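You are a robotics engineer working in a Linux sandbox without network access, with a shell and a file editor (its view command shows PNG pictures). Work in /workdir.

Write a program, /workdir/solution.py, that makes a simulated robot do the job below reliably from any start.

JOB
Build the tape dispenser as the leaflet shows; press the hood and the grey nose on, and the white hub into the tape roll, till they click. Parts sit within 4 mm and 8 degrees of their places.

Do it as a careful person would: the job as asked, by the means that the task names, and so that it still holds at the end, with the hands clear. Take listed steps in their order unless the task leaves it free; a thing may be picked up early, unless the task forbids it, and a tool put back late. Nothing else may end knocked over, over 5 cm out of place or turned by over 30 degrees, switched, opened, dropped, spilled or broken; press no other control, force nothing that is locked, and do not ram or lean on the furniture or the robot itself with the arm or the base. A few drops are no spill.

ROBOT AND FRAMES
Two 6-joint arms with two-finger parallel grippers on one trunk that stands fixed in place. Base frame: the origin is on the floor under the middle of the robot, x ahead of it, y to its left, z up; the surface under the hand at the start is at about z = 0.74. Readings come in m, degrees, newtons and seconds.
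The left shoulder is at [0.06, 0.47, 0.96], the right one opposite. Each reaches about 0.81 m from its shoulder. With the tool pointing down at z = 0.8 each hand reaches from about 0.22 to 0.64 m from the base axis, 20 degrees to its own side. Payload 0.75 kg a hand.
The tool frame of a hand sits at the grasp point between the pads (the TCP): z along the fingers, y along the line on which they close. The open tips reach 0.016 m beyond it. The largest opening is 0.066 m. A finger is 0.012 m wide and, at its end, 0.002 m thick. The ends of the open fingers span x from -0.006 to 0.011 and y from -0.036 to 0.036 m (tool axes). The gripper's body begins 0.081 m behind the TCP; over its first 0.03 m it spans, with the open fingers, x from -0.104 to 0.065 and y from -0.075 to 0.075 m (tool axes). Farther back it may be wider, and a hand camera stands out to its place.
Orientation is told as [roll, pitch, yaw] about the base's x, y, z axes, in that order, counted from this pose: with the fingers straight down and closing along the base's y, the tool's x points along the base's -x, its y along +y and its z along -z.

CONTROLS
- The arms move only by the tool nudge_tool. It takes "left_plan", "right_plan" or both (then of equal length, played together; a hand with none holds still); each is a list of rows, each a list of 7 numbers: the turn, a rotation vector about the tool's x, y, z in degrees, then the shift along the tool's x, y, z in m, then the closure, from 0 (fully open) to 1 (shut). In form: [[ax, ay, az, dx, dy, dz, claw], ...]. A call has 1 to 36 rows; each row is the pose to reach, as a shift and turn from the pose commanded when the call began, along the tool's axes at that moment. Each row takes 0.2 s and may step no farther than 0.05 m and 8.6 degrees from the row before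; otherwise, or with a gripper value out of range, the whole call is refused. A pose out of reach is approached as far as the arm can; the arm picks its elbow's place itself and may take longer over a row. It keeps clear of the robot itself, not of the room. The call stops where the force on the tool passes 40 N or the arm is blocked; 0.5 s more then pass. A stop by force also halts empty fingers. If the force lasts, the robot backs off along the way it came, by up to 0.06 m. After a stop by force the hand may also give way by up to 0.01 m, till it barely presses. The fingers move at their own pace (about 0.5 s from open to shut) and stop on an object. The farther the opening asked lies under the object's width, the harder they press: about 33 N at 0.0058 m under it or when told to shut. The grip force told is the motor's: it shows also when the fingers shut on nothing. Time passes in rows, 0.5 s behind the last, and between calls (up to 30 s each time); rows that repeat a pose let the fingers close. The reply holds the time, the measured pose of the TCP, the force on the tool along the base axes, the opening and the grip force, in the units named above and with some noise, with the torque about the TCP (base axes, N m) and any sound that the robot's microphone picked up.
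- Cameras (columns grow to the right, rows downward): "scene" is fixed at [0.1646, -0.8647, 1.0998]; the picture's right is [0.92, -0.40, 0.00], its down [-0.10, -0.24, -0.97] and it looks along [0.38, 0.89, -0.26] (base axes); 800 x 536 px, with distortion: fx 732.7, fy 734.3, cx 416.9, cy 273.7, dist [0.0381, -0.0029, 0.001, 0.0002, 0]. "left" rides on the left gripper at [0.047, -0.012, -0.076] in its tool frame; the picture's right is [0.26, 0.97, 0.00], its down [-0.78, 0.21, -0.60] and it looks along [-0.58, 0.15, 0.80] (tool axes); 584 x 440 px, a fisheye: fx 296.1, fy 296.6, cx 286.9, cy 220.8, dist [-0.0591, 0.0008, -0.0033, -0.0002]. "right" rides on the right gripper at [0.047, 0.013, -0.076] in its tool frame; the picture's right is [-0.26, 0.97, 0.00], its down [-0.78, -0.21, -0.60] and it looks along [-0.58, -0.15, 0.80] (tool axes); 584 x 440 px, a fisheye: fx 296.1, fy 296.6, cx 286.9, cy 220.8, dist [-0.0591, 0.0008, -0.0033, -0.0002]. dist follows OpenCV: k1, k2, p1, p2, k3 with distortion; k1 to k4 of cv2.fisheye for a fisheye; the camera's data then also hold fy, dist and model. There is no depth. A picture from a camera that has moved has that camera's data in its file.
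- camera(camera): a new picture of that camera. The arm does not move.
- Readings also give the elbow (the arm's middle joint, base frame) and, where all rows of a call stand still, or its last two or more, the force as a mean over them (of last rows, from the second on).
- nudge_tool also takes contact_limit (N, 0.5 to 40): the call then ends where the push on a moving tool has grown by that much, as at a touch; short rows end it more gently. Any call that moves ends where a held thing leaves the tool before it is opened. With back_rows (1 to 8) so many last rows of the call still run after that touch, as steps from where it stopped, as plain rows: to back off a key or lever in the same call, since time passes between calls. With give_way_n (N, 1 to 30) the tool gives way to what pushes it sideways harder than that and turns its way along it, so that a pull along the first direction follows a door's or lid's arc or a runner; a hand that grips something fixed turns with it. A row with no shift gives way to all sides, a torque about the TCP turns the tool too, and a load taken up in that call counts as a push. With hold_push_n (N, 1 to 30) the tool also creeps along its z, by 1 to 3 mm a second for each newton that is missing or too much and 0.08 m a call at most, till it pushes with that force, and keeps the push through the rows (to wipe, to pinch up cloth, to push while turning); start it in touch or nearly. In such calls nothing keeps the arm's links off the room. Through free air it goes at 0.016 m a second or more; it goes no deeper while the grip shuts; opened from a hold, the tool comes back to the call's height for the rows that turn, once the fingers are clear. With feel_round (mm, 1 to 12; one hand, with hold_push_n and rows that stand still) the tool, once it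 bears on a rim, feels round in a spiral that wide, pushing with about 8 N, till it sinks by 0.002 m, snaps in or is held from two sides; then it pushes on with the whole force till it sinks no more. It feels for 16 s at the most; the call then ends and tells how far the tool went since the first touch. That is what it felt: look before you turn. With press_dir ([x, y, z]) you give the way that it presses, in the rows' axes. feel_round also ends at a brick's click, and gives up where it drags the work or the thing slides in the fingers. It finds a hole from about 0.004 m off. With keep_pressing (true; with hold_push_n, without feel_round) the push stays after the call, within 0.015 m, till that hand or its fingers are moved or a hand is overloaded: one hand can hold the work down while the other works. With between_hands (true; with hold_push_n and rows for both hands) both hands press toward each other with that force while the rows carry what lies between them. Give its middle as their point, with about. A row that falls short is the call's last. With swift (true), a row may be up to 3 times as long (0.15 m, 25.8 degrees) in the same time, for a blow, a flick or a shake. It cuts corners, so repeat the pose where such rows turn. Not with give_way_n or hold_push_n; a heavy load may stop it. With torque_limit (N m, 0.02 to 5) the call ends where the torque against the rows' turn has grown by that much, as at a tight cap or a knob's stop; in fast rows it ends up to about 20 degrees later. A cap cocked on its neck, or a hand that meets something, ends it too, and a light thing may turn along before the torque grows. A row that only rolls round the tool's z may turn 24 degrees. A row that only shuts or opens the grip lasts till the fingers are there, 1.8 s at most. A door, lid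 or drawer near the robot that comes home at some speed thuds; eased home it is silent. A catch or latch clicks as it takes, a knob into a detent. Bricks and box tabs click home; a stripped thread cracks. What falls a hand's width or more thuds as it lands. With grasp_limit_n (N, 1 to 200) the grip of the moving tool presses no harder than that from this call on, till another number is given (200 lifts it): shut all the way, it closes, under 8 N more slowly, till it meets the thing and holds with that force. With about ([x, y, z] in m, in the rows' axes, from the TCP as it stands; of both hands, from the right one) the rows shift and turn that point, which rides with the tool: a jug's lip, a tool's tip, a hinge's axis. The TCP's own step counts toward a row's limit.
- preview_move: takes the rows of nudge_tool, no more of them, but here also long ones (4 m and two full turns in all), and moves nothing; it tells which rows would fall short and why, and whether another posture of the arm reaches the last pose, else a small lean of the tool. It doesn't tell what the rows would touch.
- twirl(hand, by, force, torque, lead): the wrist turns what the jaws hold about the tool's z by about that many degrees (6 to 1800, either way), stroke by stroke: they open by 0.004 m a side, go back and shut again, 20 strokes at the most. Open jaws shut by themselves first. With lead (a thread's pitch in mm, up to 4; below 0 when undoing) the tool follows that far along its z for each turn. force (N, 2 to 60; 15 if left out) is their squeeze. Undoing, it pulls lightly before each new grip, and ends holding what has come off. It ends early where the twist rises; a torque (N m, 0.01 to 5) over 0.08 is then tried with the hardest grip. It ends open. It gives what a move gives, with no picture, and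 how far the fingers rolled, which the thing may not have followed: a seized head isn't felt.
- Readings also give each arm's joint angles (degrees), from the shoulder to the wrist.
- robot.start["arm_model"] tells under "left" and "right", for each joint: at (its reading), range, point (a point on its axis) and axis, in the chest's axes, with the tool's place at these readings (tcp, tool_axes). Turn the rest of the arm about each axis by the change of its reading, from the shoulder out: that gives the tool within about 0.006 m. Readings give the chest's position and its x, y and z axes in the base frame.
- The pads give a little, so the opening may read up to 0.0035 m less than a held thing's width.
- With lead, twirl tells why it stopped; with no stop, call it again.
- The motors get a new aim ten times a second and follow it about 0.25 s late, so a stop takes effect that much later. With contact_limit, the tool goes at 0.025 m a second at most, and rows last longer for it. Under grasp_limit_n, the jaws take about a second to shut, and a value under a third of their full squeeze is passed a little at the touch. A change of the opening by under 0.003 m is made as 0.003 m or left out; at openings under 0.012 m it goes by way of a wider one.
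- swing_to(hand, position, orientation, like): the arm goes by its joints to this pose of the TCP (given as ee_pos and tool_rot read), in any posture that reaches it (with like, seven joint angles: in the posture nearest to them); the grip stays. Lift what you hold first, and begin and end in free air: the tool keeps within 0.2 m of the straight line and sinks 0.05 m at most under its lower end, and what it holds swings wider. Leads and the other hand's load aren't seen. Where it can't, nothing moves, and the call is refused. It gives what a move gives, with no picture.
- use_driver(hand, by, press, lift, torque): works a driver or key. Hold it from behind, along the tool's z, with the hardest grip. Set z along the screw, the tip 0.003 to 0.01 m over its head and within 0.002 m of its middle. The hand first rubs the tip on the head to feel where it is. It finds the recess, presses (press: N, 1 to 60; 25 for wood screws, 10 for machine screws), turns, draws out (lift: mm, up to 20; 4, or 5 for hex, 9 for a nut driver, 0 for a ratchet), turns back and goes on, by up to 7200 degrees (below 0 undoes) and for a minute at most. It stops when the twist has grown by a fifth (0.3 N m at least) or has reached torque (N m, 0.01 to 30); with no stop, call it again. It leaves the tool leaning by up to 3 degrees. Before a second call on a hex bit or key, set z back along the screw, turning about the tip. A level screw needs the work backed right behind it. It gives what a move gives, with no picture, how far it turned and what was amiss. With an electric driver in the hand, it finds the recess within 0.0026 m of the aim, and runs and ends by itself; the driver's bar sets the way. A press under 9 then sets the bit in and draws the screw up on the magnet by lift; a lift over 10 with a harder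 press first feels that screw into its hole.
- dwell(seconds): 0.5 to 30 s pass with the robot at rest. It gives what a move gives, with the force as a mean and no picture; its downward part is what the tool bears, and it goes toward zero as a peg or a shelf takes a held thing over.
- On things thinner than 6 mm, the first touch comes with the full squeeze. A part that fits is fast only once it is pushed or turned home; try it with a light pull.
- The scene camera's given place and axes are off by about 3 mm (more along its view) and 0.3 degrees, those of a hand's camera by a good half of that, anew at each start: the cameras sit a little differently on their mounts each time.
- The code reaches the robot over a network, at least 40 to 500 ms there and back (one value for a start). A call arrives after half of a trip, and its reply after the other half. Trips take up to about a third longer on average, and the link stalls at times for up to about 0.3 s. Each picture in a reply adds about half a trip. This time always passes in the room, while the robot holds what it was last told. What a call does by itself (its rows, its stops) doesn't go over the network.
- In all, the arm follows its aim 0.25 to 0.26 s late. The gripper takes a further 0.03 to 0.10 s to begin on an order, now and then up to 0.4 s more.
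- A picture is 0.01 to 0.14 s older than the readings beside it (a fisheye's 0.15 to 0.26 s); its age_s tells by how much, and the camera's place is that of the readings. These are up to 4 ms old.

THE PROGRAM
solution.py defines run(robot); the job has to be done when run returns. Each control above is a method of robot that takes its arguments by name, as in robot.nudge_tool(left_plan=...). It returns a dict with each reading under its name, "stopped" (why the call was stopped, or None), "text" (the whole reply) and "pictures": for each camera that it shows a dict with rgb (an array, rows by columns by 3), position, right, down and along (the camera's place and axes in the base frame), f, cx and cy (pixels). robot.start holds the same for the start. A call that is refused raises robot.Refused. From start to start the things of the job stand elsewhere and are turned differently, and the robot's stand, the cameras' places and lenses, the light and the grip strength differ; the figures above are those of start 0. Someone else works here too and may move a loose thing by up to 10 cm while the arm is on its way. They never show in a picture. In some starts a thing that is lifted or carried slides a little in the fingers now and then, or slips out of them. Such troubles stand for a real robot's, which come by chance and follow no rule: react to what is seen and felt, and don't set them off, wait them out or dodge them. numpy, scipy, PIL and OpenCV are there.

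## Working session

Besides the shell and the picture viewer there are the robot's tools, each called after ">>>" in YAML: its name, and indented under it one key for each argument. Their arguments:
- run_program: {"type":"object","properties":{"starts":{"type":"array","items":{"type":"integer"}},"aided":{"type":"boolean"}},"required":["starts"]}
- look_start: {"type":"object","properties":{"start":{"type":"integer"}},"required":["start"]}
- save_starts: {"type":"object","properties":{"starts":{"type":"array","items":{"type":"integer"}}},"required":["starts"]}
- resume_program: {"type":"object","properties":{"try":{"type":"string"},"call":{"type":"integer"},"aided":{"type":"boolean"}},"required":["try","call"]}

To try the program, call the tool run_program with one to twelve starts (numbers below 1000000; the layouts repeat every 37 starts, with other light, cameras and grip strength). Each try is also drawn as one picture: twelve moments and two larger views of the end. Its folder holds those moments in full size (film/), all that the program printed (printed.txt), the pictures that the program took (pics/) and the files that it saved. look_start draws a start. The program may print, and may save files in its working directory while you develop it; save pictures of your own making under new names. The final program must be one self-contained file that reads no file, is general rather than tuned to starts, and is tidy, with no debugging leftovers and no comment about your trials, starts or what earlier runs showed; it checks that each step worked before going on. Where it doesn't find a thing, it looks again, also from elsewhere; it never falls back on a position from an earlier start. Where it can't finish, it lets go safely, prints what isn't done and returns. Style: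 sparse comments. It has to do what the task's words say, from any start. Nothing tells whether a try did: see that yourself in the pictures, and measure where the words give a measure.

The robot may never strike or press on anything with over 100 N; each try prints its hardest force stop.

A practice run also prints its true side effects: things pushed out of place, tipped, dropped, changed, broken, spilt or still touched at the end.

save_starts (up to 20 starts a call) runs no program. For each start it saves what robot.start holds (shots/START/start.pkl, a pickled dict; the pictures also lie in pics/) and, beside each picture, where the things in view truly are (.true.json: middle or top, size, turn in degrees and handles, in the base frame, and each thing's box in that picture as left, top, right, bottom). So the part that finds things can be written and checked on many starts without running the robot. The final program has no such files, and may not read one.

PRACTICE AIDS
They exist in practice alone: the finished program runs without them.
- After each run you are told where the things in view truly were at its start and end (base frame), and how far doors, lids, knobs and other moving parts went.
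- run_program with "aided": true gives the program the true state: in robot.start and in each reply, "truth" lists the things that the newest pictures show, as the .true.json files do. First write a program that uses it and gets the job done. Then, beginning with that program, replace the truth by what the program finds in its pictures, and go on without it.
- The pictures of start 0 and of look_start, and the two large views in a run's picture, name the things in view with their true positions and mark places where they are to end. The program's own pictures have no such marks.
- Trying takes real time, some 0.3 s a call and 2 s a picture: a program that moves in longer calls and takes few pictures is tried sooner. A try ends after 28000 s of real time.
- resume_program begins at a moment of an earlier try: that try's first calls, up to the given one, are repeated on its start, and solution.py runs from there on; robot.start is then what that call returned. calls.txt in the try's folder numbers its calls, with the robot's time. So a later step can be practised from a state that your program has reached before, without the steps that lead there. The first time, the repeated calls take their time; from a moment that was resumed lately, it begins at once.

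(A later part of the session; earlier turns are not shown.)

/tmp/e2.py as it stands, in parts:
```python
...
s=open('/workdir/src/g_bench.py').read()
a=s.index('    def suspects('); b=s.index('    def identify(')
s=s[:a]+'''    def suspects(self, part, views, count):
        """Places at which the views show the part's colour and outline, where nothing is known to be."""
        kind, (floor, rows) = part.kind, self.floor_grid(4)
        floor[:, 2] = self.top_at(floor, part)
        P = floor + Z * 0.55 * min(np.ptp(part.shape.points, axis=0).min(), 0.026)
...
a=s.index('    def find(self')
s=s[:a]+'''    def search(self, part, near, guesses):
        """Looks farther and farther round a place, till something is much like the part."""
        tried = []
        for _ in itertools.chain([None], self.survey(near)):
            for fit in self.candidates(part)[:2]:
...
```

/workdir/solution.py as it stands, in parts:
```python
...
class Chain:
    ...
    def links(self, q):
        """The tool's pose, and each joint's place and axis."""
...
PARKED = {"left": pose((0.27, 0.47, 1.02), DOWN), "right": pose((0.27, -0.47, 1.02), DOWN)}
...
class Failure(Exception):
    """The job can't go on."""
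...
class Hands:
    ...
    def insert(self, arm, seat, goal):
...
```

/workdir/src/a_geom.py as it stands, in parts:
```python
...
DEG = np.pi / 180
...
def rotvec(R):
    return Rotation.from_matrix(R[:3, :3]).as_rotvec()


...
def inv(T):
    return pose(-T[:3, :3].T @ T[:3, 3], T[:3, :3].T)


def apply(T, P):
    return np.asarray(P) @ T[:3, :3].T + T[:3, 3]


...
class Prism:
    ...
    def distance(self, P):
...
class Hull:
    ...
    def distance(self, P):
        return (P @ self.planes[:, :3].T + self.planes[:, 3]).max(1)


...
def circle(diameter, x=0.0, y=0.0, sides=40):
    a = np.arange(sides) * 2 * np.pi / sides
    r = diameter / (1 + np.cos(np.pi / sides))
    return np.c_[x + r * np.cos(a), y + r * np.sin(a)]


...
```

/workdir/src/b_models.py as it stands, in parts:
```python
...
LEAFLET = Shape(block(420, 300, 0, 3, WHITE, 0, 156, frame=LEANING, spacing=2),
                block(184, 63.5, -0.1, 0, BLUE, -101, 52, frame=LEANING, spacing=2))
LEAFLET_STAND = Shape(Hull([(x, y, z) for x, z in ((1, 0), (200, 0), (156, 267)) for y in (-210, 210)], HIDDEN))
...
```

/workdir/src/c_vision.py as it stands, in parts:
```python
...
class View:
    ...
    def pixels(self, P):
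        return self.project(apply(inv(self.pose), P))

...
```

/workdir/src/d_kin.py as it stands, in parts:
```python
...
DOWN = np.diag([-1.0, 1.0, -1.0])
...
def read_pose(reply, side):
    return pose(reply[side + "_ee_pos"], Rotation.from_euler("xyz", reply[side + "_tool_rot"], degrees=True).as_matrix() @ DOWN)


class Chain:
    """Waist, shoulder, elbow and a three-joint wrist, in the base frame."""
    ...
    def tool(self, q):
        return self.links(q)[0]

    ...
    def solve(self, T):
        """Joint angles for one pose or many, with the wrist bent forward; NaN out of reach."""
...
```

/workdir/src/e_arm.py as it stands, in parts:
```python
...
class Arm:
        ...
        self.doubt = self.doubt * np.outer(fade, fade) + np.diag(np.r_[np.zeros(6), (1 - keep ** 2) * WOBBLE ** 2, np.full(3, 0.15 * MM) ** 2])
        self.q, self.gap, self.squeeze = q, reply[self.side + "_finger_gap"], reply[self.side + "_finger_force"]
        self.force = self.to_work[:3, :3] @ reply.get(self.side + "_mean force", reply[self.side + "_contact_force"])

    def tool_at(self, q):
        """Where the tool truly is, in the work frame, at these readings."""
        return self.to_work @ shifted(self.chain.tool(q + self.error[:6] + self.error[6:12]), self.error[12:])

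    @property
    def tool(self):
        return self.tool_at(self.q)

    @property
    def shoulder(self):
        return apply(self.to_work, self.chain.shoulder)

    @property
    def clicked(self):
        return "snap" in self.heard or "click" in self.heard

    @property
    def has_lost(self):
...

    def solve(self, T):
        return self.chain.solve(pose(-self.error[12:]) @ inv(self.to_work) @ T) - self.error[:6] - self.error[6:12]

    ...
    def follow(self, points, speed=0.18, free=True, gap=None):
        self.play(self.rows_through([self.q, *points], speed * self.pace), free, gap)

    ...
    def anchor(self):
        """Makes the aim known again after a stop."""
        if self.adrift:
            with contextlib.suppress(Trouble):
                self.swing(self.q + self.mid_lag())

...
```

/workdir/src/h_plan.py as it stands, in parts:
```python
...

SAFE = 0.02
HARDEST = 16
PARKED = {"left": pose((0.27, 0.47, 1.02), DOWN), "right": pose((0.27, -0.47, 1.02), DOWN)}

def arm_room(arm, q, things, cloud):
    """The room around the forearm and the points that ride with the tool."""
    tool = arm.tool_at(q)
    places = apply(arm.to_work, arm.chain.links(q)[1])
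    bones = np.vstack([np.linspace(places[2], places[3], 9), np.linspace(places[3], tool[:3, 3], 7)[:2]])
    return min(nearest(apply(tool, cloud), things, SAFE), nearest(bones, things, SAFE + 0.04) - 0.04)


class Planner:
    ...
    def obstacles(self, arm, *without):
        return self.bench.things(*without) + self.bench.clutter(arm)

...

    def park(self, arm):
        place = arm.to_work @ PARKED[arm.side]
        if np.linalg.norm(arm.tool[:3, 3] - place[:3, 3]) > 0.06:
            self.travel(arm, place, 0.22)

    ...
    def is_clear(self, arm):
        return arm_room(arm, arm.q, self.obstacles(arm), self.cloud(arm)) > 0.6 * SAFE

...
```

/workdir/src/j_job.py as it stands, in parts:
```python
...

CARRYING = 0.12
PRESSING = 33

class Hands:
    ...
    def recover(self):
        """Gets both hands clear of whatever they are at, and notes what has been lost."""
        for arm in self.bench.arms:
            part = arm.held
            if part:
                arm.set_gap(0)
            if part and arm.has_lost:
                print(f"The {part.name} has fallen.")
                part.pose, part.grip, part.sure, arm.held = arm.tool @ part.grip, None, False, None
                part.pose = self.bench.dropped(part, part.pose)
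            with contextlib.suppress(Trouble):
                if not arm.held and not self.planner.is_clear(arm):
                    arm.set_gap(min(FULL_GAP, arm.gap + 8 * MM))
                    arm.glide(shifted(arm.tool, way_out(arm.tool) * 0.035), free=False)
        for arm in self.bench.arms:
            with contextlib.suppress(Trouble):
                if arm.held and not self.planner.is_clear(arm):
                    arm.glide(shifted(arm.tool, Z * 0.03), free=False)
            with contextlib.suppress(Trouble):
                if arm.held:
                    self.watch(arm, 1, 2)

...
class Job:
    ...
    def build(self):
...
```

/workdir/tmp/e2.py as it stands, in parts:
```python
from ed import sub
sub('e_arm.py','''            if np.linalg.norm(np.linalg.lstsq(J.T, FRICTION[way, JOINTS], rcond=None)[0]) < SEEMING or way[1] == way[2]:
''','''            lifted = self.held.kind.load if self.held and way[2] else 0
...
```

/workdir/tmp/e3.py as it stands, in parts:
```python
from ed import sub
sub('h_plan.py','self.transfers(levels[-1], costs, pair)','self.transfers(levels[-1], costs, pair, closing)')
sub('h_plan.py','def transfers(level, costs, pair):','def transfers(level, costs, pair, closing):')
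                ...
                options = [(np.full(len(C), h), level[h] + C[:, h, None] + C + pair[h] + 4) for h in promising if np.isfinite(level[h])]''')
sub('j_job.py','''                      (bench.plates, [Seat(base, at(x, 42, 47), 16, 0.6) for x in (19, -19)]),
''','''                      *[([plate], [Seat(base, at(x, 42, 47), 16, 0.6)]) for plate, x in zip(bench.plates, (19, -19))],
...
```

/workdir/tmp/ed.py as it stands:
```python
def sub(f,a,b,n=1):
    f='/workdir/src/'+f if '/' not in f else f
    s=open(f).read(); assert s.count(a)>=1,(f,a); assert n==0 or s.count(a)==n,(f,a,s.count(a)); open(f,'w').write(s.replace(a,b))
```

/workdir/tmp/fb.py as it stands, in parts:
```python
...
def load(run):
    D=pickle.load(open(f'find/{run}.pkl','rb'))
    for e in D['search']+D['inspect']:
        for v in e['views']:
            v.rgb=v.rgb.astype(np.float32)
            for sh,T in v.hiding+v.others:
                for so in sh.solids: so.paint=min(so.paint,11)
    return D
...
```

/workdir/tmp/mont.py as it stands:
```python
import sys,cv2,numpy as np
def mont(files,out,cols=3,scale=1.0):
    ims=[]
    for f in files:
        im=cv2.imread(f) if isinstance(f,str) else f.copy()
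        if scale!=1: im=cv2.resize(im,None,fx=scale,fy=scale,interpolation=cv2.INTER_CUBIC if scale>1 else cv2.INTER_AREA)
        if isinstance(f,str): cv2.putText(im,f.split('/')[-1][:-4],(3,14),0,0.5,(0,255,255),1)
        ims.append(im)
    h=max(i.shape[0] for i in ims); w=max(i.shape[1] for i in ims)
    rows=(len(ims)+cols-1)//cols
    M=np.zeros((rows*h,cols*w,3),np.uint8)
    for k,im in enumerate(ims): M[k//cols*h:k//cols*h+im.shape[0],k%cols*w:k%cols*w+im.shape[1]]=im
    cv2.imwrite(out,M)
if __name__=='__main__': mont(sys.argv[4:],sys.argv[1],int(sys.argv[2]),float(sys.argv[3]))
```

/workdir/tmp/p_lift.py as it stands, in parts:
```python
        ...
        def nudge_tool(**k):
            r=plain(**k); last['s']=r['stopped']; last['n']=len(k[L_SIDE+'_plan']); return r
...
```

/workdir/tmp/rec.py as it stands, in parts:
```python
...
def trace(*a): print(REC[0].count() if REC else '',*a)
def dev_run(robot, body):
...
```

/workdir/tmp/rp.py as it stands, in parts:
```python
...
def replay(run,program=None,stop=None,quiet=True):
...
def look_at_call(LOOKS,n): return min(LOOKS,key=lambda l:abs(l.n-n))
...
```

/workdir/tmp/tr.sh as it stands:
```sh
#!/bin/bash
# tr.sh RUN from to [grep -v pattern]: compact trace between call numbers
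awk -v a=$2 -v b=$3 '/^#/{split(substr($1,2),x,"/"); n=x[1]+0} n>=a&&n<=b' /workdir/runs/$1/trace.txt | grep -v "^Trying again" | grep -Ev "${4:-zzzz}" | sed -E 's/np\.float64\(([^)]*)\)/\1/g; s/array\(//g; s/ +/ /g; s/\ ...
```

```bash
cd /workdir && python3 - <<'EOF'
import pickle
D=pickle.load(open('/workdir/runs/021_start16/log.pkl','rb')); s=D['start']
open('/workdir/tmp/p_lift.py','w').write('''
np.set_printoptions(precision=1, suppress=True, linewidth=170)
MODEL=%r
def run(robot):
    ch=Chain(MODEL,%r); S=dict(aim=np.radians([30.8,66.45,39.81,8.41,38.03,0]))
    q0=ch.solve(read_pose(robot.start,'left')); S['aim'][[0,5]]=q0[[0,5]]; aim0=S['aim'].copy(); print('q0',np.degrees(q0))
    def show(tag,r):
        q=ch.solve(read_pose(r,'left')); print(tag,np.degrees(q)[[1,2,4]],'F',np.array(r['left_contact_force']),'z',r['left_ee_pos'][2],str(r['stopped'] or '')[:18]); return q
    def send(tag,ds):
        aims=[aim0+np.radians([0,a,b,0,c,0]) for a,b,c in ds]; back=inv(ch.tool(S['aim']))
        r=robot.nudge_tool(left_plan=[[*(rotvec(T)/DEG).tolist(),*T[:3,3].tolist(),1.0] for T in (back@ch.tool(a) for a in aims)])
        q=show(tag,r); S['aim']=q if r['stopped'] else aims[-1]; return not r['stopped']
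    def swing(tag,d):
        q=aim0+np.radians([0,d[0],d[1],0,d[2],0]); T=ch.tool(q)
        r=robot.swing_to(hand='left',position=T[:3,3].tolist(),orientation=Rotation.from_matrix(T[:3,:3]@DOWN).as_euler('xyz',degrees=True).tolist(),like=np.insert(q*ch.signs/DEG,2,0).tolist())
        show(tag,r); S['aim']=q
    def back():
        swing(' reset',(-2,0,0)); send(' down',[(-1,0,0),(0,0,0),(0,0,0)])
    for k in range(1,11):
        if not send('B%%d'%%k,[(-k,-0.3,0)]): break
    back()
    send('C',[(-2-k*0.7,-k*0.5,0) for k in range(10)]); back()
    send('C2',[(-2-k*0.5,-k*0.2,0) for k in range(14)]); back()
    send('C3',[(-3-k*1.2,-k*1.0,0) for k in range(5)]); back()
    swing('D',(-9,1,3)); back()
    swing('D2',(-16,8,3)); back()
    send('A',[(-4.2-d,-0.25-d/13,d*0.9) for d in (0,.2,.7,1.5,2.3,3.1,3.65,3.85)])
''' % (s['arm_model']['left'],s['chest position']))
EOF
cp solution.py tmp/sol_keep.py; cat src/a_geom.py src/d_kin.py tmp/p_lift.py > solution.py; head -12 solution.py
```

```text
"""Builds the tape dispenser with two arms, guided by shape models fitted to the camera pictures."""
import contextlib
import copy
import itertools

import cv2
import numpy as np
from scipy.linalg import block_diag
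from scipy.ndimage import gaussian_filter1d
from scipy.spatial import ConvexHull
from scipy.spatial.transform import Rotation
```

>>> resume_program:
  try: "021_start16"
  call: 74

```text
start 16: the program crashed; ended at 290 s after 25 calls; force stops 6, the hardest at 40 N; side effects: td weight0 is still touched; picture: runs/022_start16/film.png
truly, at the start (base frame, m): side plate middle [0.536, 0.25, 0.792], turned -90.0 degrees; iron weight middle [0.683, 0.122, 0.752], turned -22.0 degrees; side plate middle [0.584, 0.25, 0.792], turned -90.0 degrees; iron weight middle [0.664, -0.035, 0.763], turned 128.0 degrees; guide roller middle [0.43, -0.036, 0.76], turned -90.0 degrees; tape hub middle [0.435, 0.1, 0.778], turned -90.0 degrees; weight hood middle [0.398, -0.237, 0.77], turned 99.0 degrees; grey tape nose middle [0.401, 0.003, 0.757], turned 92.0 degrees; new tape roll middle [0.435, 0.24, 0.779], turned -90.0 degrees; dispenser work board middle [0.51, 0.03, 0.758], turned -90.0 degrees; dispenser base middle [0.55, 0.03, 0.76], turned -90.0 degrees
truly, at the end (base frame, m): side plate middle [0.535, 0.25, 0.792], turned -90.0 degrees; iron weight middle [0.685, 0.122, 0.753], turned 154.0 degrees; side plate middle [0.583, 0.25, 0.792], turned -90.0 degrees; iron weight middle [0.687, -0.05, 0.752], turned 138.0 degrees; guide roller middle [0.429, -0.035, 0.76], turned -90.0 degrees; tape hub middle [0.434, 0.1, 0.778], turned -90.0 degrees; weight hood middle [0.398, -0.237, 0.77], turned 99.0 degrees; grey tape nose middle [0.4, 0.003, 0.757], turned 95.0 degrees; new tape roll middle [0.434, 0.24, 0.779], turned -90.0 degrees; dispenser base middle [0.549, 0.03, 0.76], turned -90.0 degrees; dispenser work board middle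 [0.509, 0.03, 0.758], turned -90.0 degrees; tape dispenser leaflet middle [0.832, -0.047, 0.873], turned -96.0 degrees
q0 [-30.8  66.8  40.9   8.3  37.9 -11. ]
B1 [66.8 40.5 38.3] F [-23.3  14.    1.3] z 0.7708 
B2 [66.7 40.4 38.4] F [ 1.1 -1.2 -3.9] z 0.7719 
B3 [66.8 39.6 38.9] F [ 2.5 -1.5 -7.2] z 0.7757 
B4 [66.7 39.7 38.8] F [  9.   -6.5 -12.3] z 0.7766 
B5 [66.7 39.5 38.8] F [ 30.2 -18.7 -15.7] z 0.7776 
B6 [66.7 39.5 38.8] F [ 15.   -9.5 -19.1] z 0.7785 
B7 [66.5 40.1 38.3] F [10.9 -5.8 -1.4] z 0.7769 stopped in row 1 (
 reset [66.6 40.  38.9] F [-16.6   9.8  -2.1] z 0.7763 
 down [67.  40.5 38.1] F [-10.7   6.9   3.5] z 0.7688 
C [66.9 37.  38.4] F [13.9 -9.1 -1.4] z 0.7938 stopped in row 10 
 reset [66.9 39.7 38.4] F [18.2 -9.3 -6.2] z 0.7748 
 down [67.3 39.8 38.7] F [-27.3  15.5   5.5] z 0.7688 
C2 [67.2 39.  38.6] F [ 9.8 -7.3 -0.5] z 0.7756 stopped in row 10 
 reset [67.3 39.7 38.6] F [ 21.1 -12.7  -7.1] z 0.7699 
 down [67.2 40.2 38. ] F [ 6.  -2.8  3.3] z 0.7687 
C3 [66.8 38.5 37.8] F [ 4.9 -3.2 -0.5] z 0.7856 stopped in row 5 (
 reset [66.8 39.8 38.3] F [15.7 -9.8 -6.1] z 0.7749 
 down [66.9 40.7 38. ] F [-3.5  2.2  4.3] z 0.7687 
D [66.6 40.5 39.9] F [10.5 -7.4 -0.5] z 0.7701 stopped (left hand
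 reset [66.4 40.7 38.4] F [-3.6  2.8 -3.2] z 0.7731 
 down [66.9 40.7 38. ] F [-18.5  11.2   4.3] z 0.7687 
D2 [64.8 43.4 39.4] F [-26.3  16.6   3.1] z 0.7727 stopped (left hand
 reset [65.2 40.9 38.4] F [-26.2  15.3   3.8] z 0.7871 
 down [67.2 40.  38.4] F [-27.3  16.1   4.6] z 0.7686 
Traceback (most recent call last):
  File "solution.py", line 332, in run
    send('A',[(-4.2-d,-0.25-d/13,d*0.9) for d in (0,.2,.7,1.5,2.3,3.1,3.65,3.85)])
    ~~~~^^^^^^^^^^^^^^^^^^^^^^^^^^^^^^^^^^^^^^^^^^^^^^^^^^^^^^^^^^^^^^^^^^^^^^^^^^
  File "solution.py", line 316, in send
    r=robot.nudge_tool(left_plan=[[*(rotvec(T)/DEG).tolist(),*T[:3,3].tolist(),1.0] for T in (back@ch.tool(a) for a in aims)])
Refused: row 1 steps farther than a row can; nothing moved
```

```bash
cd /workdir && cp tmp/sol_keep.py solution.py && cd tmp && cat > sh.py <<'EOF'
from dev import *
rows=[]
for d in sorted(glob.glob('/workdir/runs/01[4-9]*')+glob.glob('/workdir/runs/02[01]*')):
    try: D=pickle.load(open(d+'/log.pkl','rb'))
    except Exception: continue
    ch={s:Chain(D['start']['arm_model'][s],D['start']['chest position']) for s in PARKED}; last=D['start']
    for i,(nm,k,r) in enumerate(D['log']):
        if nm=='camera': continue
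        s='left' if 'left_plan' in k or k.get('hand')=='left' else 'right'
        if nm=='nudge_tool' and last[s+'_finger_force']>15 and 0.02<last[s+'_finger_gap']<0.042 and i<0.5*len(D['log']):
            c=ch[s]; a,b=c.solve(read_pose(last,s)),c.solve(read_pose(r,s)); T,P,_=c.links(a)
            re=[np.hypot(*(p-P[0])[:2]) for p in (P[2],P[3],T[:3,3])]
            up=np.degrees(a[1]-b[1])
            if (up>1.5 or r['stopped'] and 'force' in r['stopped']): rows.append((re[1]+0.5*(re[2]-re[1]),d[-12:],i+1,s[0],np.array(re).round(3).tolist(),np.degrees(a[1:3]).round(1),round(up,1),r[s+'_contact_force'],bool(r['stopped'])))
        last=r
rows.sort(key=lambda r:-r[0]); seen={}
for r in rows:
    key=(r[1],r[-1]); seen[key]=seen.get(key,0)+1
    if seen[key]<=1 and len(seen)<42: print('%.3f'%r[0],*r[1:])
EOF
python3 sh.py
```

```text
0.688 /021_start16 163 l [0.296, 0.594, 0.782] [63.9 19.5] 0.4 [-19.5, 10.8, -2.6] True
0.651 s/014_start0 37 r [0.3, 0.578, 0.724] [67.9 44.5] 0.6 [-5.9, -7.7, 1.7] True
0.650 s/015_start0 38 r [0.3, 0.577, 0.723] [67.4 45.1] 0.9 [2.5, 2.0, -0.4] True
0.650 /014_start16 40 r [0.298, 0.573, 0.727] [65.7 48.1] 0.6 [3.6, 2.3, -0.4] True
0.650 /021_start13 41 r [0.299, 0.586, 0.714] [66.6 40.4] 3.7 [-4.0, -4.5, 1.9] False
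0.649 /015_start16 38 r [0.298, 0.571, 0.727] [65.4 48.7] 0.8 [0.0, -1.6, 0.2] True
0.648 /015_start13 45 r [0.289, 0.581, 0.715] [59.7 43.6] 2.7 [8.4, 7.2, -2.9] False
0.648 /021_start16 44 r [0.297, 0.569, 0.726] [65.2 49.7] 3.9 [5.5, 2.8, 3.3] False
0.644 /015_start13 38 r [0.297, 0.58, 0.708] [65.2 44.2] 1.3 [-3.2, -2.9, -1.3] True
0.644 /014_start23 37 r [0.3, 0.577, 0.711] [67.9 44.7] 0.6 [-7.4, -2.9, 1.5] True
0.643 /015_start23 37 r [0.3, 0.577, 0.71] [67.5 45.1] 0.5 [-3.1, -2.0, 0.1] True
0.643 018_start129 72 r [0.286, 0.581, 0.706] [57.9 42.4] 1.7 [25.5, 17.0, -7.9] False
0.643 020_start209 41 l [0.28, 0.572, 0.714] [55.3 48.2] 6.3 [1.7, -6.0, 4.1] False
0.643 s/015_start0 78 r [0.287, 0.578, 0.708] [58.8 45.4] 3.8 [7.5, 8.2, 1.1] False
0.643 s/014_start0 70 r [0.283, 0.573, 0.713] [56.5 48.5] 19.6 [14.9, 14.8, -9.1] False
0.642 018_start135 42 l [0.281, 0.572, 0.712] [55.4 48.7] 6.3 [1.3, -3.1, 2.4] False
0.640 018_start114 48 r [0.289, 0.585, 0.694] [59.9 39.7] 8.5 [6.5, 3.1, 2.6] False
0.639 020_start203 72 r [0.297, 0.585, 0.693] [64.7 41.4] 6.6 [-3.6, -2.0, 2.9] False
0.637 /014_start16 81 r [0.267, 0.56, 0.715] [49.5 53.2] 6.4 [15.2, 20.6, -8.5] False
0.637 /015_start26 42 l [0.297, 0.578, 0.696] [64.7 45.6] 0.6 [-19.3, 20.0, 0.9] True
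0.637 019_start163 58 l [0.287, 0.58, 0.694] [58.7 43.7] 2.0 [-0.3, 1.3, -9.6] False
0.635 018_start140 90 r [0.299, 0.578, 0.691] [66.6 44.9] 3.7 [4.0, 1.7, 1.7] False
0.634 /015_start16 95 r [0.265, 0.557, 0.711] [48.7 54.1] 1.8 [10.5, 7.4, 1.0] False
0.634 /015_start26 159 r [0.277, 0.576, 0.692] [53.5 39.2] 24.9 [8.8, 12.4, -9.8] False
0.632 /014_start23 78 r [0.272, 0.564, 0.7] [51.8 52.1] 3.5 [12.1, 16.2, -7.4] False
0.630 019_start149 49 l [0.284, 0.581, 0.68] [57.  41.5] 6.3 [19.0, -17.6, -7.8] False
0.629 s/015_start1 35 l [0.3, 0.588, 0.67] [67.1 38.7] 0.2 [0.0, 0.4, -0.9] True
0.629 019_start149 40 l [0.296, 0.589, 0.669] [64.4 38.6] -0.1 [10.3, -13.0, -2.7] True
0.629 s/021_start1 38 l [0.299, 0.587, 0.67] [67.  39.4] 3.5 [3.1, -2.8, 2.9] False
0.628 /015_start23 78 r [0.292, 0.572, 0.685] [61.3 49.4] 9.9 [1.2, 1.8, -10.9] False
0.627 s/021_start8 62 r [0.283, 0.57, 0.684] [56.4 50.4] 9.0 [-2.1, -1.2, -9.9] False
0.627 s/021_start7 62 r [0.278, 0.559, 0.695] [54.  56.2] 4.6 [13.3, 10.6, -3.1] False
0.627 020_start203 87 r [0.299, 0.584, 0.67] [66.7 41.7] 2.6 [-5.4, -4.3, 1.7] True
0.626 s/015_start6 36 r [0.289, 0.57, 0.682] [59.9 50.7] 16.4 [12.7, 14.1, -5.0] False
0.625 020_start186 42 l [0.278, 0.573, 0.677] [54.3 46.6] 7.9 [23.0, -17.4, -6.6] False
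0.623 s/015_start1 64 l [0.276, 0.574, 0.671] [53.2 42.3] 8.5 [17.9, -14.5, -6.1] False
0.621 019_start163 31 l [0.29, 0.578, 0.665] [60.5 46.1] 3.6 [-12.1, 9.8, -0.3] True
0.621 /015_start28 39 l [0.294, 0.573, 0.669] [62.8 48.6] 1.1 [3.5, -2.7, -1.0] True
0.621 020_start217 65 l [0.27, 0.554, 0.688] [50.7 57.8] 7.0 [3.3, -2.1, 2.5] False
0.621 /015_start28 47 l [0.281, 0.568, 0.674] [55.4 51.3] 8.2 [10.9, -10.4, -8.5] False
0.620 020_start214 39 r [0.283, 0.553, 0.687] [56.7 59.1] 6.5 [0.2, 0.6, 3.5] False
```

```bash
cd /workdir && python3 - <<'EOF'
s=open('tmp/p_lift.py').read(); s=s[:s.index('    for k in range(1,11):')]
s=s.replace("def send(tag,ds):","def send(tag,ds,**o):").replace("for a in aims)])","for a in aims)],**o)")
open('tmp/p_lift0.py','w').write(s)
s+='''
    def home():
        q=S['aim']; swing(' reset',(-1,-1,0)); send(' down',[(-0.5,0,0),(0,0,0),(0,0,0)])
    def tryit(f):
        try: f()
        except robot.Refused as e: print('refused',e)
        home()
    tryit(lambda: send('E1 step',[(-3,-0.5,0),(-6,-1,0),(-9,-2,0),(-9,-2,0),(-9,-2,0)]))
    tryit(lambda: send('E2 swift',[(-9,-2,0),(-9,-2,0),(-9,-2,0)],swift=True))
    def e3():
        send('E3 elbow up',[(-2,-k,k) for k in range(1,7)]); send('E3 wrist',[(-2,-6,6+4*k) for k in range(1,8)])
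        for k in range(3,10):
            if not send('E3 s%d'%k,[(-k,-6-0.3*k,34)]): break
    tryit(e3)
    def e4():
        for k in range(3,11):
            if not send('E4 s%d'%k,[(-k+0.5,-0.9*k+0.4,0),(-k,-0.9*k,0)]): break
    tryit(e4)
    def e5():
        send('E5 dither',[(-3-0.25*k-(1.5 if k%2 else 0),-0.4*k,0) for k in range(16)])
    tryit(e5)
    def e6():
        r=robot.nudge_tool(left_plan=[[0,0,0,0,0,0,0.2]]*3); show('opened',r)
        for k in range(2,8):
            aims=aim0+np.radians([0,-k,-0.3*k,0,0,0]); T=inv(ch.tool(S['aim']))@ch.tool(aims); S['aim']=aims
            show('E6 empty %d'%k,robot.nudge_tool(left_plan=[[*(rotvec(T)/DEG).tolist(),*T[:3,3].tolist(),0.2]]))
    e6()
'''
open('tmp/p_lift.py','w').write(s)
EOF
cat src/a_geom.py src/d_kin.py tmp/p_lift.py > solution.py
```

```text
(no output)
```

>>> resume_program:
  try: "021_start16"
  call: 74

```text
start 16: the program ran to its end; ended at 295 s after 30 calls; force stops 4, the hardest at 40 N; side effects: none; picture: runs/023_start16/film.png
truly, at the start (base frame, m): side plate middle [0.536, 0.25, 0.792], turned -90.0 degrees; iron weight middle [0.683, 0.122, 0.752], turned -22.0 degrees; side plate middle [0.584, 0.25, 0.792], turned -90.0 degrees; iron weight middle [0.664, -0.035, 0.763], turned 128.0 degrees; guide roller middle [0.43, -0.036, 0.76], turned -90.0 degrees; tape hub middle [0.435, 0.1, 0.778], turned -90.0 degrees; weight hood middle [0.398, -0.237, 0.77], turned 99.0 degrees; grey tape nose middle [0.401, 0.003, 0.757], turned 92.0 degrees; new tape roll middle [0.435, 0.24, 0.779], turned -90.0 degrees; dispenser work board middle [0.51, 0.03, 0.758], turned -90.0 degrees; dispenser base middle [0.55, 0.03, 0.76], turned -90.0 degrees
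truly, at the end (base frame, m): side plate middle [0.536, 0.25, 0.792], turned -90.0 degrees; iron weight middle [0.69, 0.119, 0.752], turned 158.0 degrees; side plate middle [0.584, 0.25, 0.792], turned -90.0 degrees; iron weight middle [0.687, -0.05, 0.752], turned 138.0 degrees; guide roller middle [0.43, -0.035, 0.76], turned -90.0 degrees; tape hub middle [0.435, 0.1, 0.778], turned -90.0 degrees; weight hood middle [0.398, -0.237, 0.77], turned 99.0 degrees; grey tape nose middle [0.401, 0.003, 0.757], turned 95.0 degrees; new tape roll middle [0.435, 0.24, 0.779], turned -90.0 degrees; dispenser base middle [0.55, 0.03, 0.76], turned -90.0 degrees; dispenser work board middle [0.51, 0.03, 0.758], turned -90.0 degrees; tape dispenser leaflet middle [0.832, -0.047, 0.873], turned -96.0 degrees
q0 [-30.8  66.8  40.9   8.3  37.9 -11. ]
E1 step [66.6 39.8 37.9] F [-2.9  1.6 -0.1] z 0.7789 stopped in row 5 (
 reset [66.7 39.4 38.6] F [-26.3  15.7   2.2] z 0.7793 
 down [67.1 40.4 37.9] F [-18.6  12.1   4.6] z 0.7687 
E2 swift [67.1 37.6 39.1] F [10.9 -6.7 -0.6] z 0.7858 stopped in row 3 (
 reset [67.1 38.7 38.7] F [10.5 -6.3 -1.1] z 0.779 
 down [67.3 39.9 38.2] F [-6.6  2.8  3.4] z 0.7687 
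E3 elbow up [67.3 35.4 43.7] F [-1.6  0.8 -6.6] z 0.7903 
E3 wrist [66.  34.1 71.2] F [11.5 -6.5 -0.5] z 0.7797 
E3 s3 [65.8 34.5 71.3] F [ 31.3 -18.5  -6.2] z 0.7797 
E3 s4 [65.8 33.6 72.1] F [-4.2  1.4 -9.8] z 0.7838 
E3 s5 [64.9 33.6 71.8] F [  1.3   0.1 -10. ] z 0.7937 
E3 s6 [64.2 32.9 72. ] F [  0.9  -0.5 -11.7] z 0.8054 
E3 s7 [63.6 32.  72.6] F [  1.   -0.8 -10.7] z 0.8169 
E3 s8 [62.8 31.1 72.9] F [ 18.6 -10.3  -8.2] z 0.8315 
E3 s9 [61.3 32.4 71.9] F [-21.   12.7  -2.7] z 0.8406 stopped in row 1 (
 reset [66.5 38.5 39.3] F [-5.4  2.7  1.5] z 0.7861 
 down [66.9 40.6 37.9] F [ 5.2 -3.3  2.3] z 0.7692 
refused row 1 steps farther than a row can; nothing moved
 reset [66.9 39.3 38.6] F [-25.2  14.6   1.8] z 0.7777 
 down [67.2 40.  38.4] F [-26.5  16.4   5.6] z 0.7689 
E5 dither [67.  39.1 38. ] F [ 1.3 -1.2 -1.1] z 0.7781 stopped in row 6 (
 reset [67.1 39.  38.2] F [ 8.5 -4.8 -2.2] z 0.7778 
 down [67.3 40.  38.2] F [ 5.9 -3.1  2.8] z 0.7688 
opened [67.2 40.1 38.2] F [-9.8  5.8  3.3] z 0.7684 
E6 empty 2 [67.3 39.5 38.6] F [ 20.4 -13.4  -6.7] z 0.7717 
E6 empty 3 [66.5 39.6 38.1] F [ 23.9 -15.6  -8.6] z 0.7805 
E6 empty 4 [65.5 39.7 38. ] F [ 0.3 -1.2 -7.8] z 0.7924 
E6 empty 5 [64.6 39.4 38.2] F [ 3.1 -3.  -8.5] z 0.8059 
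E6 empty 6 [63.6 39.1 37.9] F [ 0.6 -1.7 -8.4] z 0.8206 
E6 empty 7 [62.9 38.1 38.6] F [ 5.4 -2.8 -7.7] z 0.8351
```

```bash
cd /workdir
cat > tmp/res.sh <<'EOF'
#!/bin/bash
# res.sh RUN N [extra dev files]: solution.py that replays RUN's log for N calls and then goes on live
cd /workdir; run=$1; n=$2; shift; shift
cat > tmp/p_res.py <<EOT
import glob
class Hybrid:
    def __init__(self,robot):
        self.robot,self.Refused,self.n=robot,robot.Refused,0; d='/workdir/runs/$run'; D=pickle.load(open(d+'/log.pkl','rb')); self.start,self.log=D['start'],D['log']
        self.files={c:sorted(glob.glob(f'{d}/pics/*_{c}.png'),key=lambda f:int(f.split('/')[-1].split('_')[0])) for c in('scene','left','right')}; self.fill(self.start)
    def fill(self,r):
        for c,p in r.get('pictures',{}).items(): p['rgb']=cv2.imread(self.files[c].pop(0))[...,::-1]
    def __getattr__(self,name):
        def call(**kw):
            if self.n>=$n:
                if self.n==$n: self.n+=1; trace('LIVE'); globals().get('PLAN',{}).clear()
                return getattr(self.robot,name)(**kw)
            nm,k,r=self.log[self.n]; self.n+=1
            if nm!=name: print('DIVERGED',self.n,nm,name); raise SystemExit
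            self.fill(r); return r
        return call
def run(robot): dev_run(Hybrid(robot),plain_run)
EOT
./build.sh tmp/rec.py tmp/p_job.py "$@" tmp/p_res.py
EOF
chmod +x tmp/res.sh; cd tmp; cat > e1.py <<'EOF'
from ed import sub
sub('h_plan.py','''    def park(self, arm):''','''    def draw_in(self, arm):
        """Lifts a load that is too much for the shoulder at full stretch: by the elbow, then with the wrist bent inward."""
        things, cloud = self.obstacles(arm), self.cloud(arm)
        raised = arm.q + np.array([0, 0, -1, 0, 1, 0]) * np.clip(arm.q[2] - arm.chain.crook - 13 * DEG, 0, 20 * DEG)
        bent = np.r_[raised[:3], 0, 195 * DEG - raised[1] - raised[2], raised[5]]
        sweep = [raised, *itertools.takewhile(lambda q: arm_room(arm, q, things, cloud) > SAFE / 2, np.linspace(raised, bent, 12))]
        arm.anchor()
        arm.pace = 1.0
        for q in (raised, sweep[-1], sweep[-1] + np.array([0, -16, 16, 0, 0, 0]) * DEG):
            arm.follow([q], CARRYING, free=False)

    def park(self, arm):''')
sub('h_plan.py','''SAFE = 0.02
''','''SAFE = 0.02
CARRYING = 0.12
''')
sub('j_job.py','''CARRYING = 0.12
''','')
sub('j_job.py','''                if arm.held and not self.planner.is_clear(arm):
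''','''                if arm.held and arm.is_overtaxed:
                    self.planner.draw_in(arm)
                elif arm.held and not self.planner.is_clear(arm):
''')
sub('e_arm.py','''    def solve(self, T):
        return self.chain.solve(pose''','''    @property
    def is_overtaxed(self):
        return self.pace < 0.5 and self.q[1] > 45 * DEG

    def solve(self, T):
        return self.chain.solve(pose''')
EOF
python3 e1.py; cat > p_until.py <<'EOF'
_inst=Job.install
def install(self,parts,seats):
    _inst(self,parts,seats)
    if parts[0].name==UNTIL: raise Failure('test over')
Job.install=install
EOF
echo "UNTIL='weight'" > p_u.py; ./res.sh 021_start16 77 tmp/p_drop.py tmp/p_u.py tmp/p_until.py
```

```text
2367 solution.py
```

>>> resume_program:
  try: "021_start16"
  call: 77

```text
start 16: the program ran to its end; ended at 1332 s after 255 calls; force stops 6, the hardest at 40 N; side effects: none; picture: runs/024_start16/film.png
truly, at the start (base frame, m): side plate middle [0.536, 0.25, 0.792], turned -90.0 degrees; iron weight middle [0.683, 0.122, 0.752], turned -22.0 degrees; side plate middle [0.584, 0.25, 0.792], turned -90.0 degrees; iron weight middle [0.664, -0.035, 0.763], turned 128.0 degrees; guide roller middle [0.43, -0.036, 0.76], turned -90.0 degrees; tape hub middle [0.435, 0.1, 0.778], turned -90.0 degrees; weight hood middle [0.398, -0.237, 0.77], turned 99.0 degrees; grey tape nose middle [0.401, 0.003, 0.757], turned 92.0 degrees; new tape roll middle [0.435, 0.24, 0.779], turned -90.0 degrees; dispenser work board middle [0.51, 0.03, 0.758], turned -90.0 degrees; dispenser base middle [0.55, 0.03, 0.76], turned -90.0 degrees
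truly, at the end (base frame, m): side plate middle [0.536, 0.25, 0.792], turned -90.0 degrees; iron weight middle [0.551, -0.008, 0.773], turned 89.0 degrees; side plate middle [0.584, 0.25, 0.792], turned -90.0 degrees; iron weight middle [0.687, -0.05, 0.752], turned 138.0 degrees; guide roller middle [0.43, -0.035, 0.76], turned -90.0 degrees; tape hub middle [0.435, 0.1, 0.778], turned -90.0 degrees; weight hood middle [0.398, -0.237, 0.77], turned 99.0 degrees; grey tape nose middle [0.401, 0.003, 0.757], turned 93.0 degrees; new tape roll middle [0.435, 0.24, 0.779], turned -90.0 degrees
le "solution.py", line 2271, in build
    self.install(parts, seats)
    ~~~~~~~~~~~~^^^^^^^^^^^^^^
  File "solution.py", line 2349, in install
    if parts[0].name==UNTIL: raise Failure('test over')
                             ^^^^^^^^^^^^^^^^^^^^^^^^^^
<run_path>.Failure: test over
Stopping, as test over.
Not done: fitting the weight, fitting the hood, fitting the nose, fitting the roller, fitting the side plate,
```

```bash
cd /workdir && tmp/tr.sh 024_start16 76 175 "confirm|grip|at grasp|survey|^ |^Trace" | head -40; cd tmp; python3 - <<'EOF'
import pickle,numpy as np
L=pickle.load(open('/workdir/runs/024_start16/log.pkl','rb'))['log']
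for i in range(77,104):
    n,k,r=L[i]
    if n!='camera':
        s='left' if 'left_plan' in k or k.get('hand')=='left' else 'right'
        print(i+1,n[:5],s[0],len(k.get(s+'_plan',[])),np.array(r[s+'_joint angles'])[[1,3,4,5]],r[s+'_contact_force'],r[s+'_ee_pos'],bool(r['stopped']))
EOF
```

```text
#76 TROUBLE the left arm was stopped on its way
#77 LIVE
#79 weight route 4.4 1 [('left', 40, False, 'seat', 56)]
#81 TROUBLE the left arm was stopped on its way
#86 weight route 4.4 1 [('left', 40, False, 'seat', 55)]
#88 TROUBLE the left arm was stopped on its way
#94 weight route 5.0 1 [('left', 40, False, 'seat', 55)]
#102 hover [ 0.84 -0.36 21.03 0.02 0.04 -0.01] foot [0.83 0.36] servo [ 0.33 -0.29 2.16]
#103 sunk [-1.59 1.52 5.35 0.3 0.78 0.43] [-19.2 11.86 5.2 ] 
#104 sunk [ 0.53 -0.29 0.66 -0.04 0.11 0.01] [-25.47 16.01 8.1 ] 
#107 seated [ 0.55 -0.32 0.64 -0.07 0.09 -0.99] False
#119 inspect weight 2 (1.44, 0.59, 0.85, 361, [ 0.14, 0.03, -0.06, -120.86, -133.36, 0.04]))
#119 TROUBLE the weight is out of reach
#128 inspect weight 2 (1.41, 0.41, 0.82, 361, [ 0.05, 0.02, -0.03, -0.04, -0.02, -179.98]))
#128 TROUBLE the weight is out of reach
#137 inspect weight 2 (1.45, 0.37, 0.85, 361, [ 0.02, -0.01, -0. , -120.84, -133.4 , 0.04]))
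#137 TROUBLE the weight is out of reach
#146 inspect weight 2 (1.43, 0.58, 0.84, 361, [ 0. , 0.03, -0.01, 120.85, 133.39, -0.04]))
#146 TROUBLE the weight is out of reach
#157 inspect weight 2 (1.43, 0.49, 0.82, 358, [-0.01, 0. , 0.04, 0.01, 0. , -0.01]))
#157 TROUBLE the weight is out of reach
#166 inspect weight 2 (1.43, 0.35, 0.82, 361, [-0. , 0.02, 0.01, -0. , -0. , 0.04]))
#166 TROUBLE the weight is out of reach
78 nudge l 15 [66.9 38.7 -8.  40.3] [3.8, -2.6, -0.1] [0.6709, 0.1265, 0.7783] True
80 swing l 0 [66.9 38.8 -8.  39.5] [-1.0, 1.4, -4.4] [0.6725, 0.1253, 0.779] False
81 nudge l 33 [66.8 38.3 -8.  39. ] [14.2, -8.4, -2.2] [0.675, 0.1236, 0.784] True
82 nudge l 3 [66.9 38.3 -8.  39.1] [-21.1, 12.9, 0.2] [0.6749, 0.1237, 0.7839] False
83 swing l 0 [66.9 38.3 -8.3 38.5] [19.2, -11.8, -7.1] [0.6769, 0.1227, 0.7853] False
84 nudge l 6 [66.9 24.7 -7.9 52.3] [9.0, -4.3, -13.1] [0.6869, 0.1211, 0.8551] False
85 nudge l 11 [66.8 25.3 -6.8 55.7] [4.4, -3.0, -0.4] [0.6758, 0.1255, 0.8449] True
87 swing l 0 [66.8 25.2 -6.9 54.9] [1.0, -0.5, -4.3] [0.6782, 0.1241, 0.8467] False
88 nudge l 16 [66.8 26.3 -6.9 53.8] [15.0, -9.8, -1.3] [0.678, 0.124, 0.8413] True
89 nudge l 3 [66.7 26.5 -6.9 53.7] [13.4, -8.9, -1.6] [0.678, 0.124, 0.8408] False
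90 swing l 0 [66.7 26.3 -6.9 53. ] [20.9, -12.8, -2.7] [0.6797, 0.1228, 0.8432] False
91 nudge l 3 [66.9 24.5 -6.8 54.6] [-11.8, 6.8, -2.2] [0.6805, 0.1224, 0.8514] False
92 nudge l 10 [67.5 23.3 -1.2 95.2] [-18.7, 10.7, -3.2] [0.5592, 0.1769, 0.8165] False
93 nudge l 6 [66.6 24.8 -1.  96. ] [-14.2, 8.5, 0.2] [0.5543, 0.1794, 0.8191] True
95 swing l 0 [66.7 23.7 -1.  96.5] [-8.2, 4.4, -3.3] [0.5556, 0.1784, 0.8238] False
96 nudge l 5 [63.1 22.5 -1.  97. ] [0.2, -0.3, -11.2] [0.5636, 0.1731, 0.866] False
97 nudge l 36 [58.2 47.  59.9 54.4] [28.7, -16.5, -8.9] [0.5578, 0.0043, 0.8801] False
98 nudge l 1 [58.1 47.3 60.7 53.9] [29.3, -16.2, -8.9] [0.5585, 0.0037, 0.8806] False
99 nudge l 6 [63.1 46.7 60.3 54. ] [-22.1, 12.2, 3.4] [0.5525, 0.0087, 0.826] False
101 nudge l 13 [65.1 46.1 61.3 53.8] [-22.2, 13.1, 5.4] [0.5506, 0.0085, 0.8081] False
103 nudge l 4 [66.6 46.  61.8 53.4] [-19.3, 11.7, 5.2] [0.549, 0.01, 0.7929] False
104 nudge l 2 [67.9 44.5 62.  53.4] [-25.6, 15.8, 8.1] [0.5511, 0.0083, 0.7881] False
```

```bash
cd /workdir/tmp && cat > e1.py <<'EOF'
from ed import sub
sub('h_plan.py','''        things, cloud = self.obstacles(arm), self.cloud(arm)
        raised = arm.q + np.array([0, 0, -1, 0, 1, 0]) * np.clip(arm.q[2] - arm.chain.crook - 13 * DEG, 0, 20 * DEG)
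        bent = np.r_[raised[:3], 0, 195 * DEG - raised[1] - raised[2], raised[5]]
        sweep = [raised, *itertools.takewhile(lambda q: arm_room(arm, q, things, cloud) > SAFE / 2, np.linspace(raised, bent, 12))]
        arm.anchor()
        arm.pace = 1.0
        for q in (raised, sweep[-1], sweep[-1] + np.array([0, -16, 16, 0, 0, 0]) * DEG):
            arm.follow([q], CARRYING, free=False)
''','''        arm.anchor()
        arm.pace, things, cloud, start = 1.0, self.obstacles(arm), self.cloud(arm), arm.q
        elbow = np.clip(arm.chain.crook + 14 * DEG, start[2] - 20 * DEG, start[2] - DEG)
        bent = np.array([start[0], start[1] - 0.7 * DEG, elbow, 0, 195 * DEG - start[1] - elbow, start[5]])
        first, *rest = start + (bent - start) * np.linspace(0.2, 1, 9)[:, None] ** np.array([1, 1, 0.5, 2, 2, 1])
        sweep = [first, *itertools.takewhile(lambda q: arm_room(arm, q, things, cloud) > SAFE / 2, rest)]
        arm.follow([*sweep, sweep[-1] - np.array([0, 8, 1, 0, 0, 0]) * DEG], CARRYING, free=False)
''')
EOF
python3 e1.py; python3 rp.py 021_start11 46 48 53 55
```

```text
(no output)
```

View /workdir/tmp/o.png

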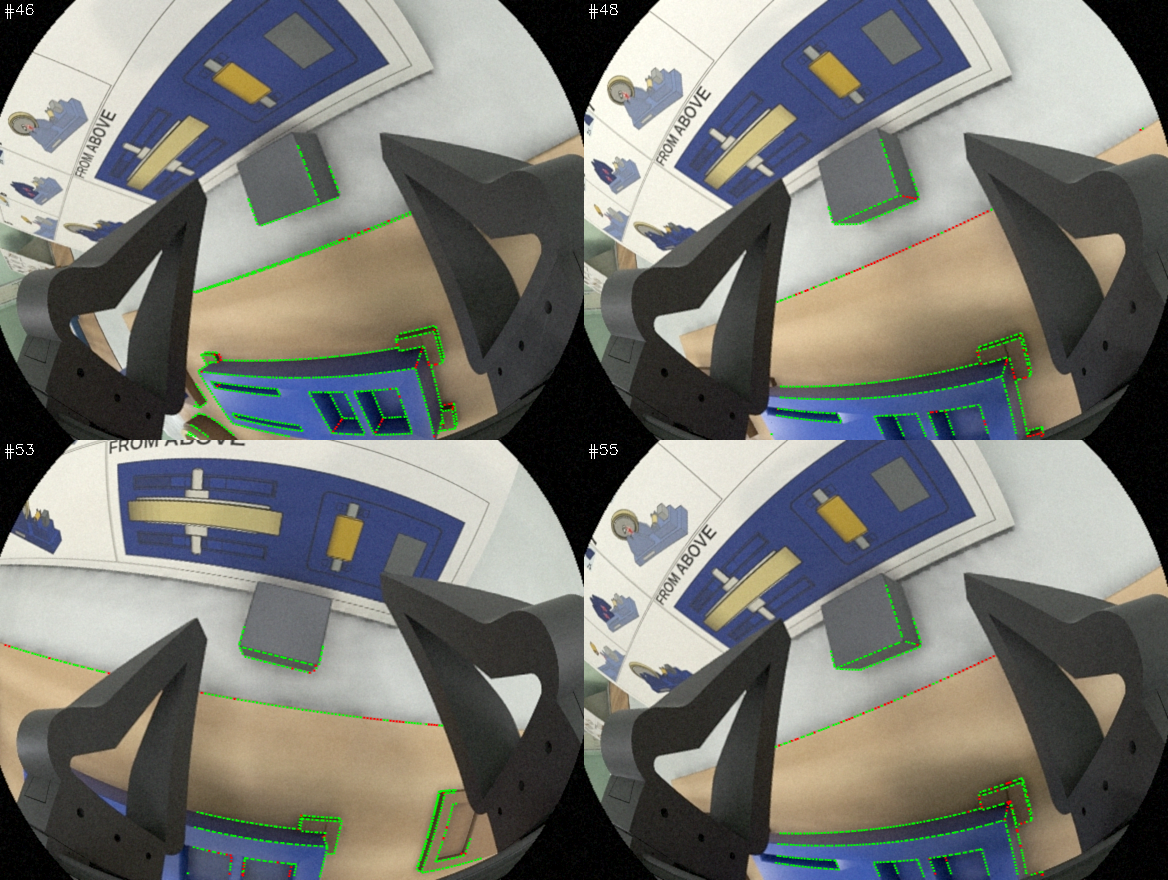

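```bash
cd /workdir/tmp && cat > d11.py <<'EOF'
from rp import *
G,L=replay('021_start11',stop=49); b=G['bench']; W=inv(b.arms[0].to_work)
print('leaflet W',b.leaflet[:3,3],np.degrees(np.arctan2(b.leaflet[1,0],b.leaflet[0,0])),'middle',apply(W@b.leaflet,(LEAFLET.solids[0].points.mean(0)))*1e3)
print('stand dist of weight',LEAFLET_STAND.distance(apply(inv(b.leaflet),np.array([[0.141,-0.06,0.003]])),0.1))
l=look_at_call(L,46); v=l.view; im=show(v,[(LEAFLET,b.leaflet)],[],scale=1.5)
for p in v.pixels(apply(b.leaflet,np.linspace((0.001,-0.21,0),(0.001,0.21,0),200))): cv2.circle(im,tuple(int(t*1.5) for t in p),1,(255,0,255),-1)
cv2.imwrite('o.png',im[:450])
EOF
python3 d11.py
```

```text
leaflet W [ 0.15  0.06 -0.01] -6.163950179544347 middle [732.67  76.81 874.84]
stand dist of weight [0.01]
```

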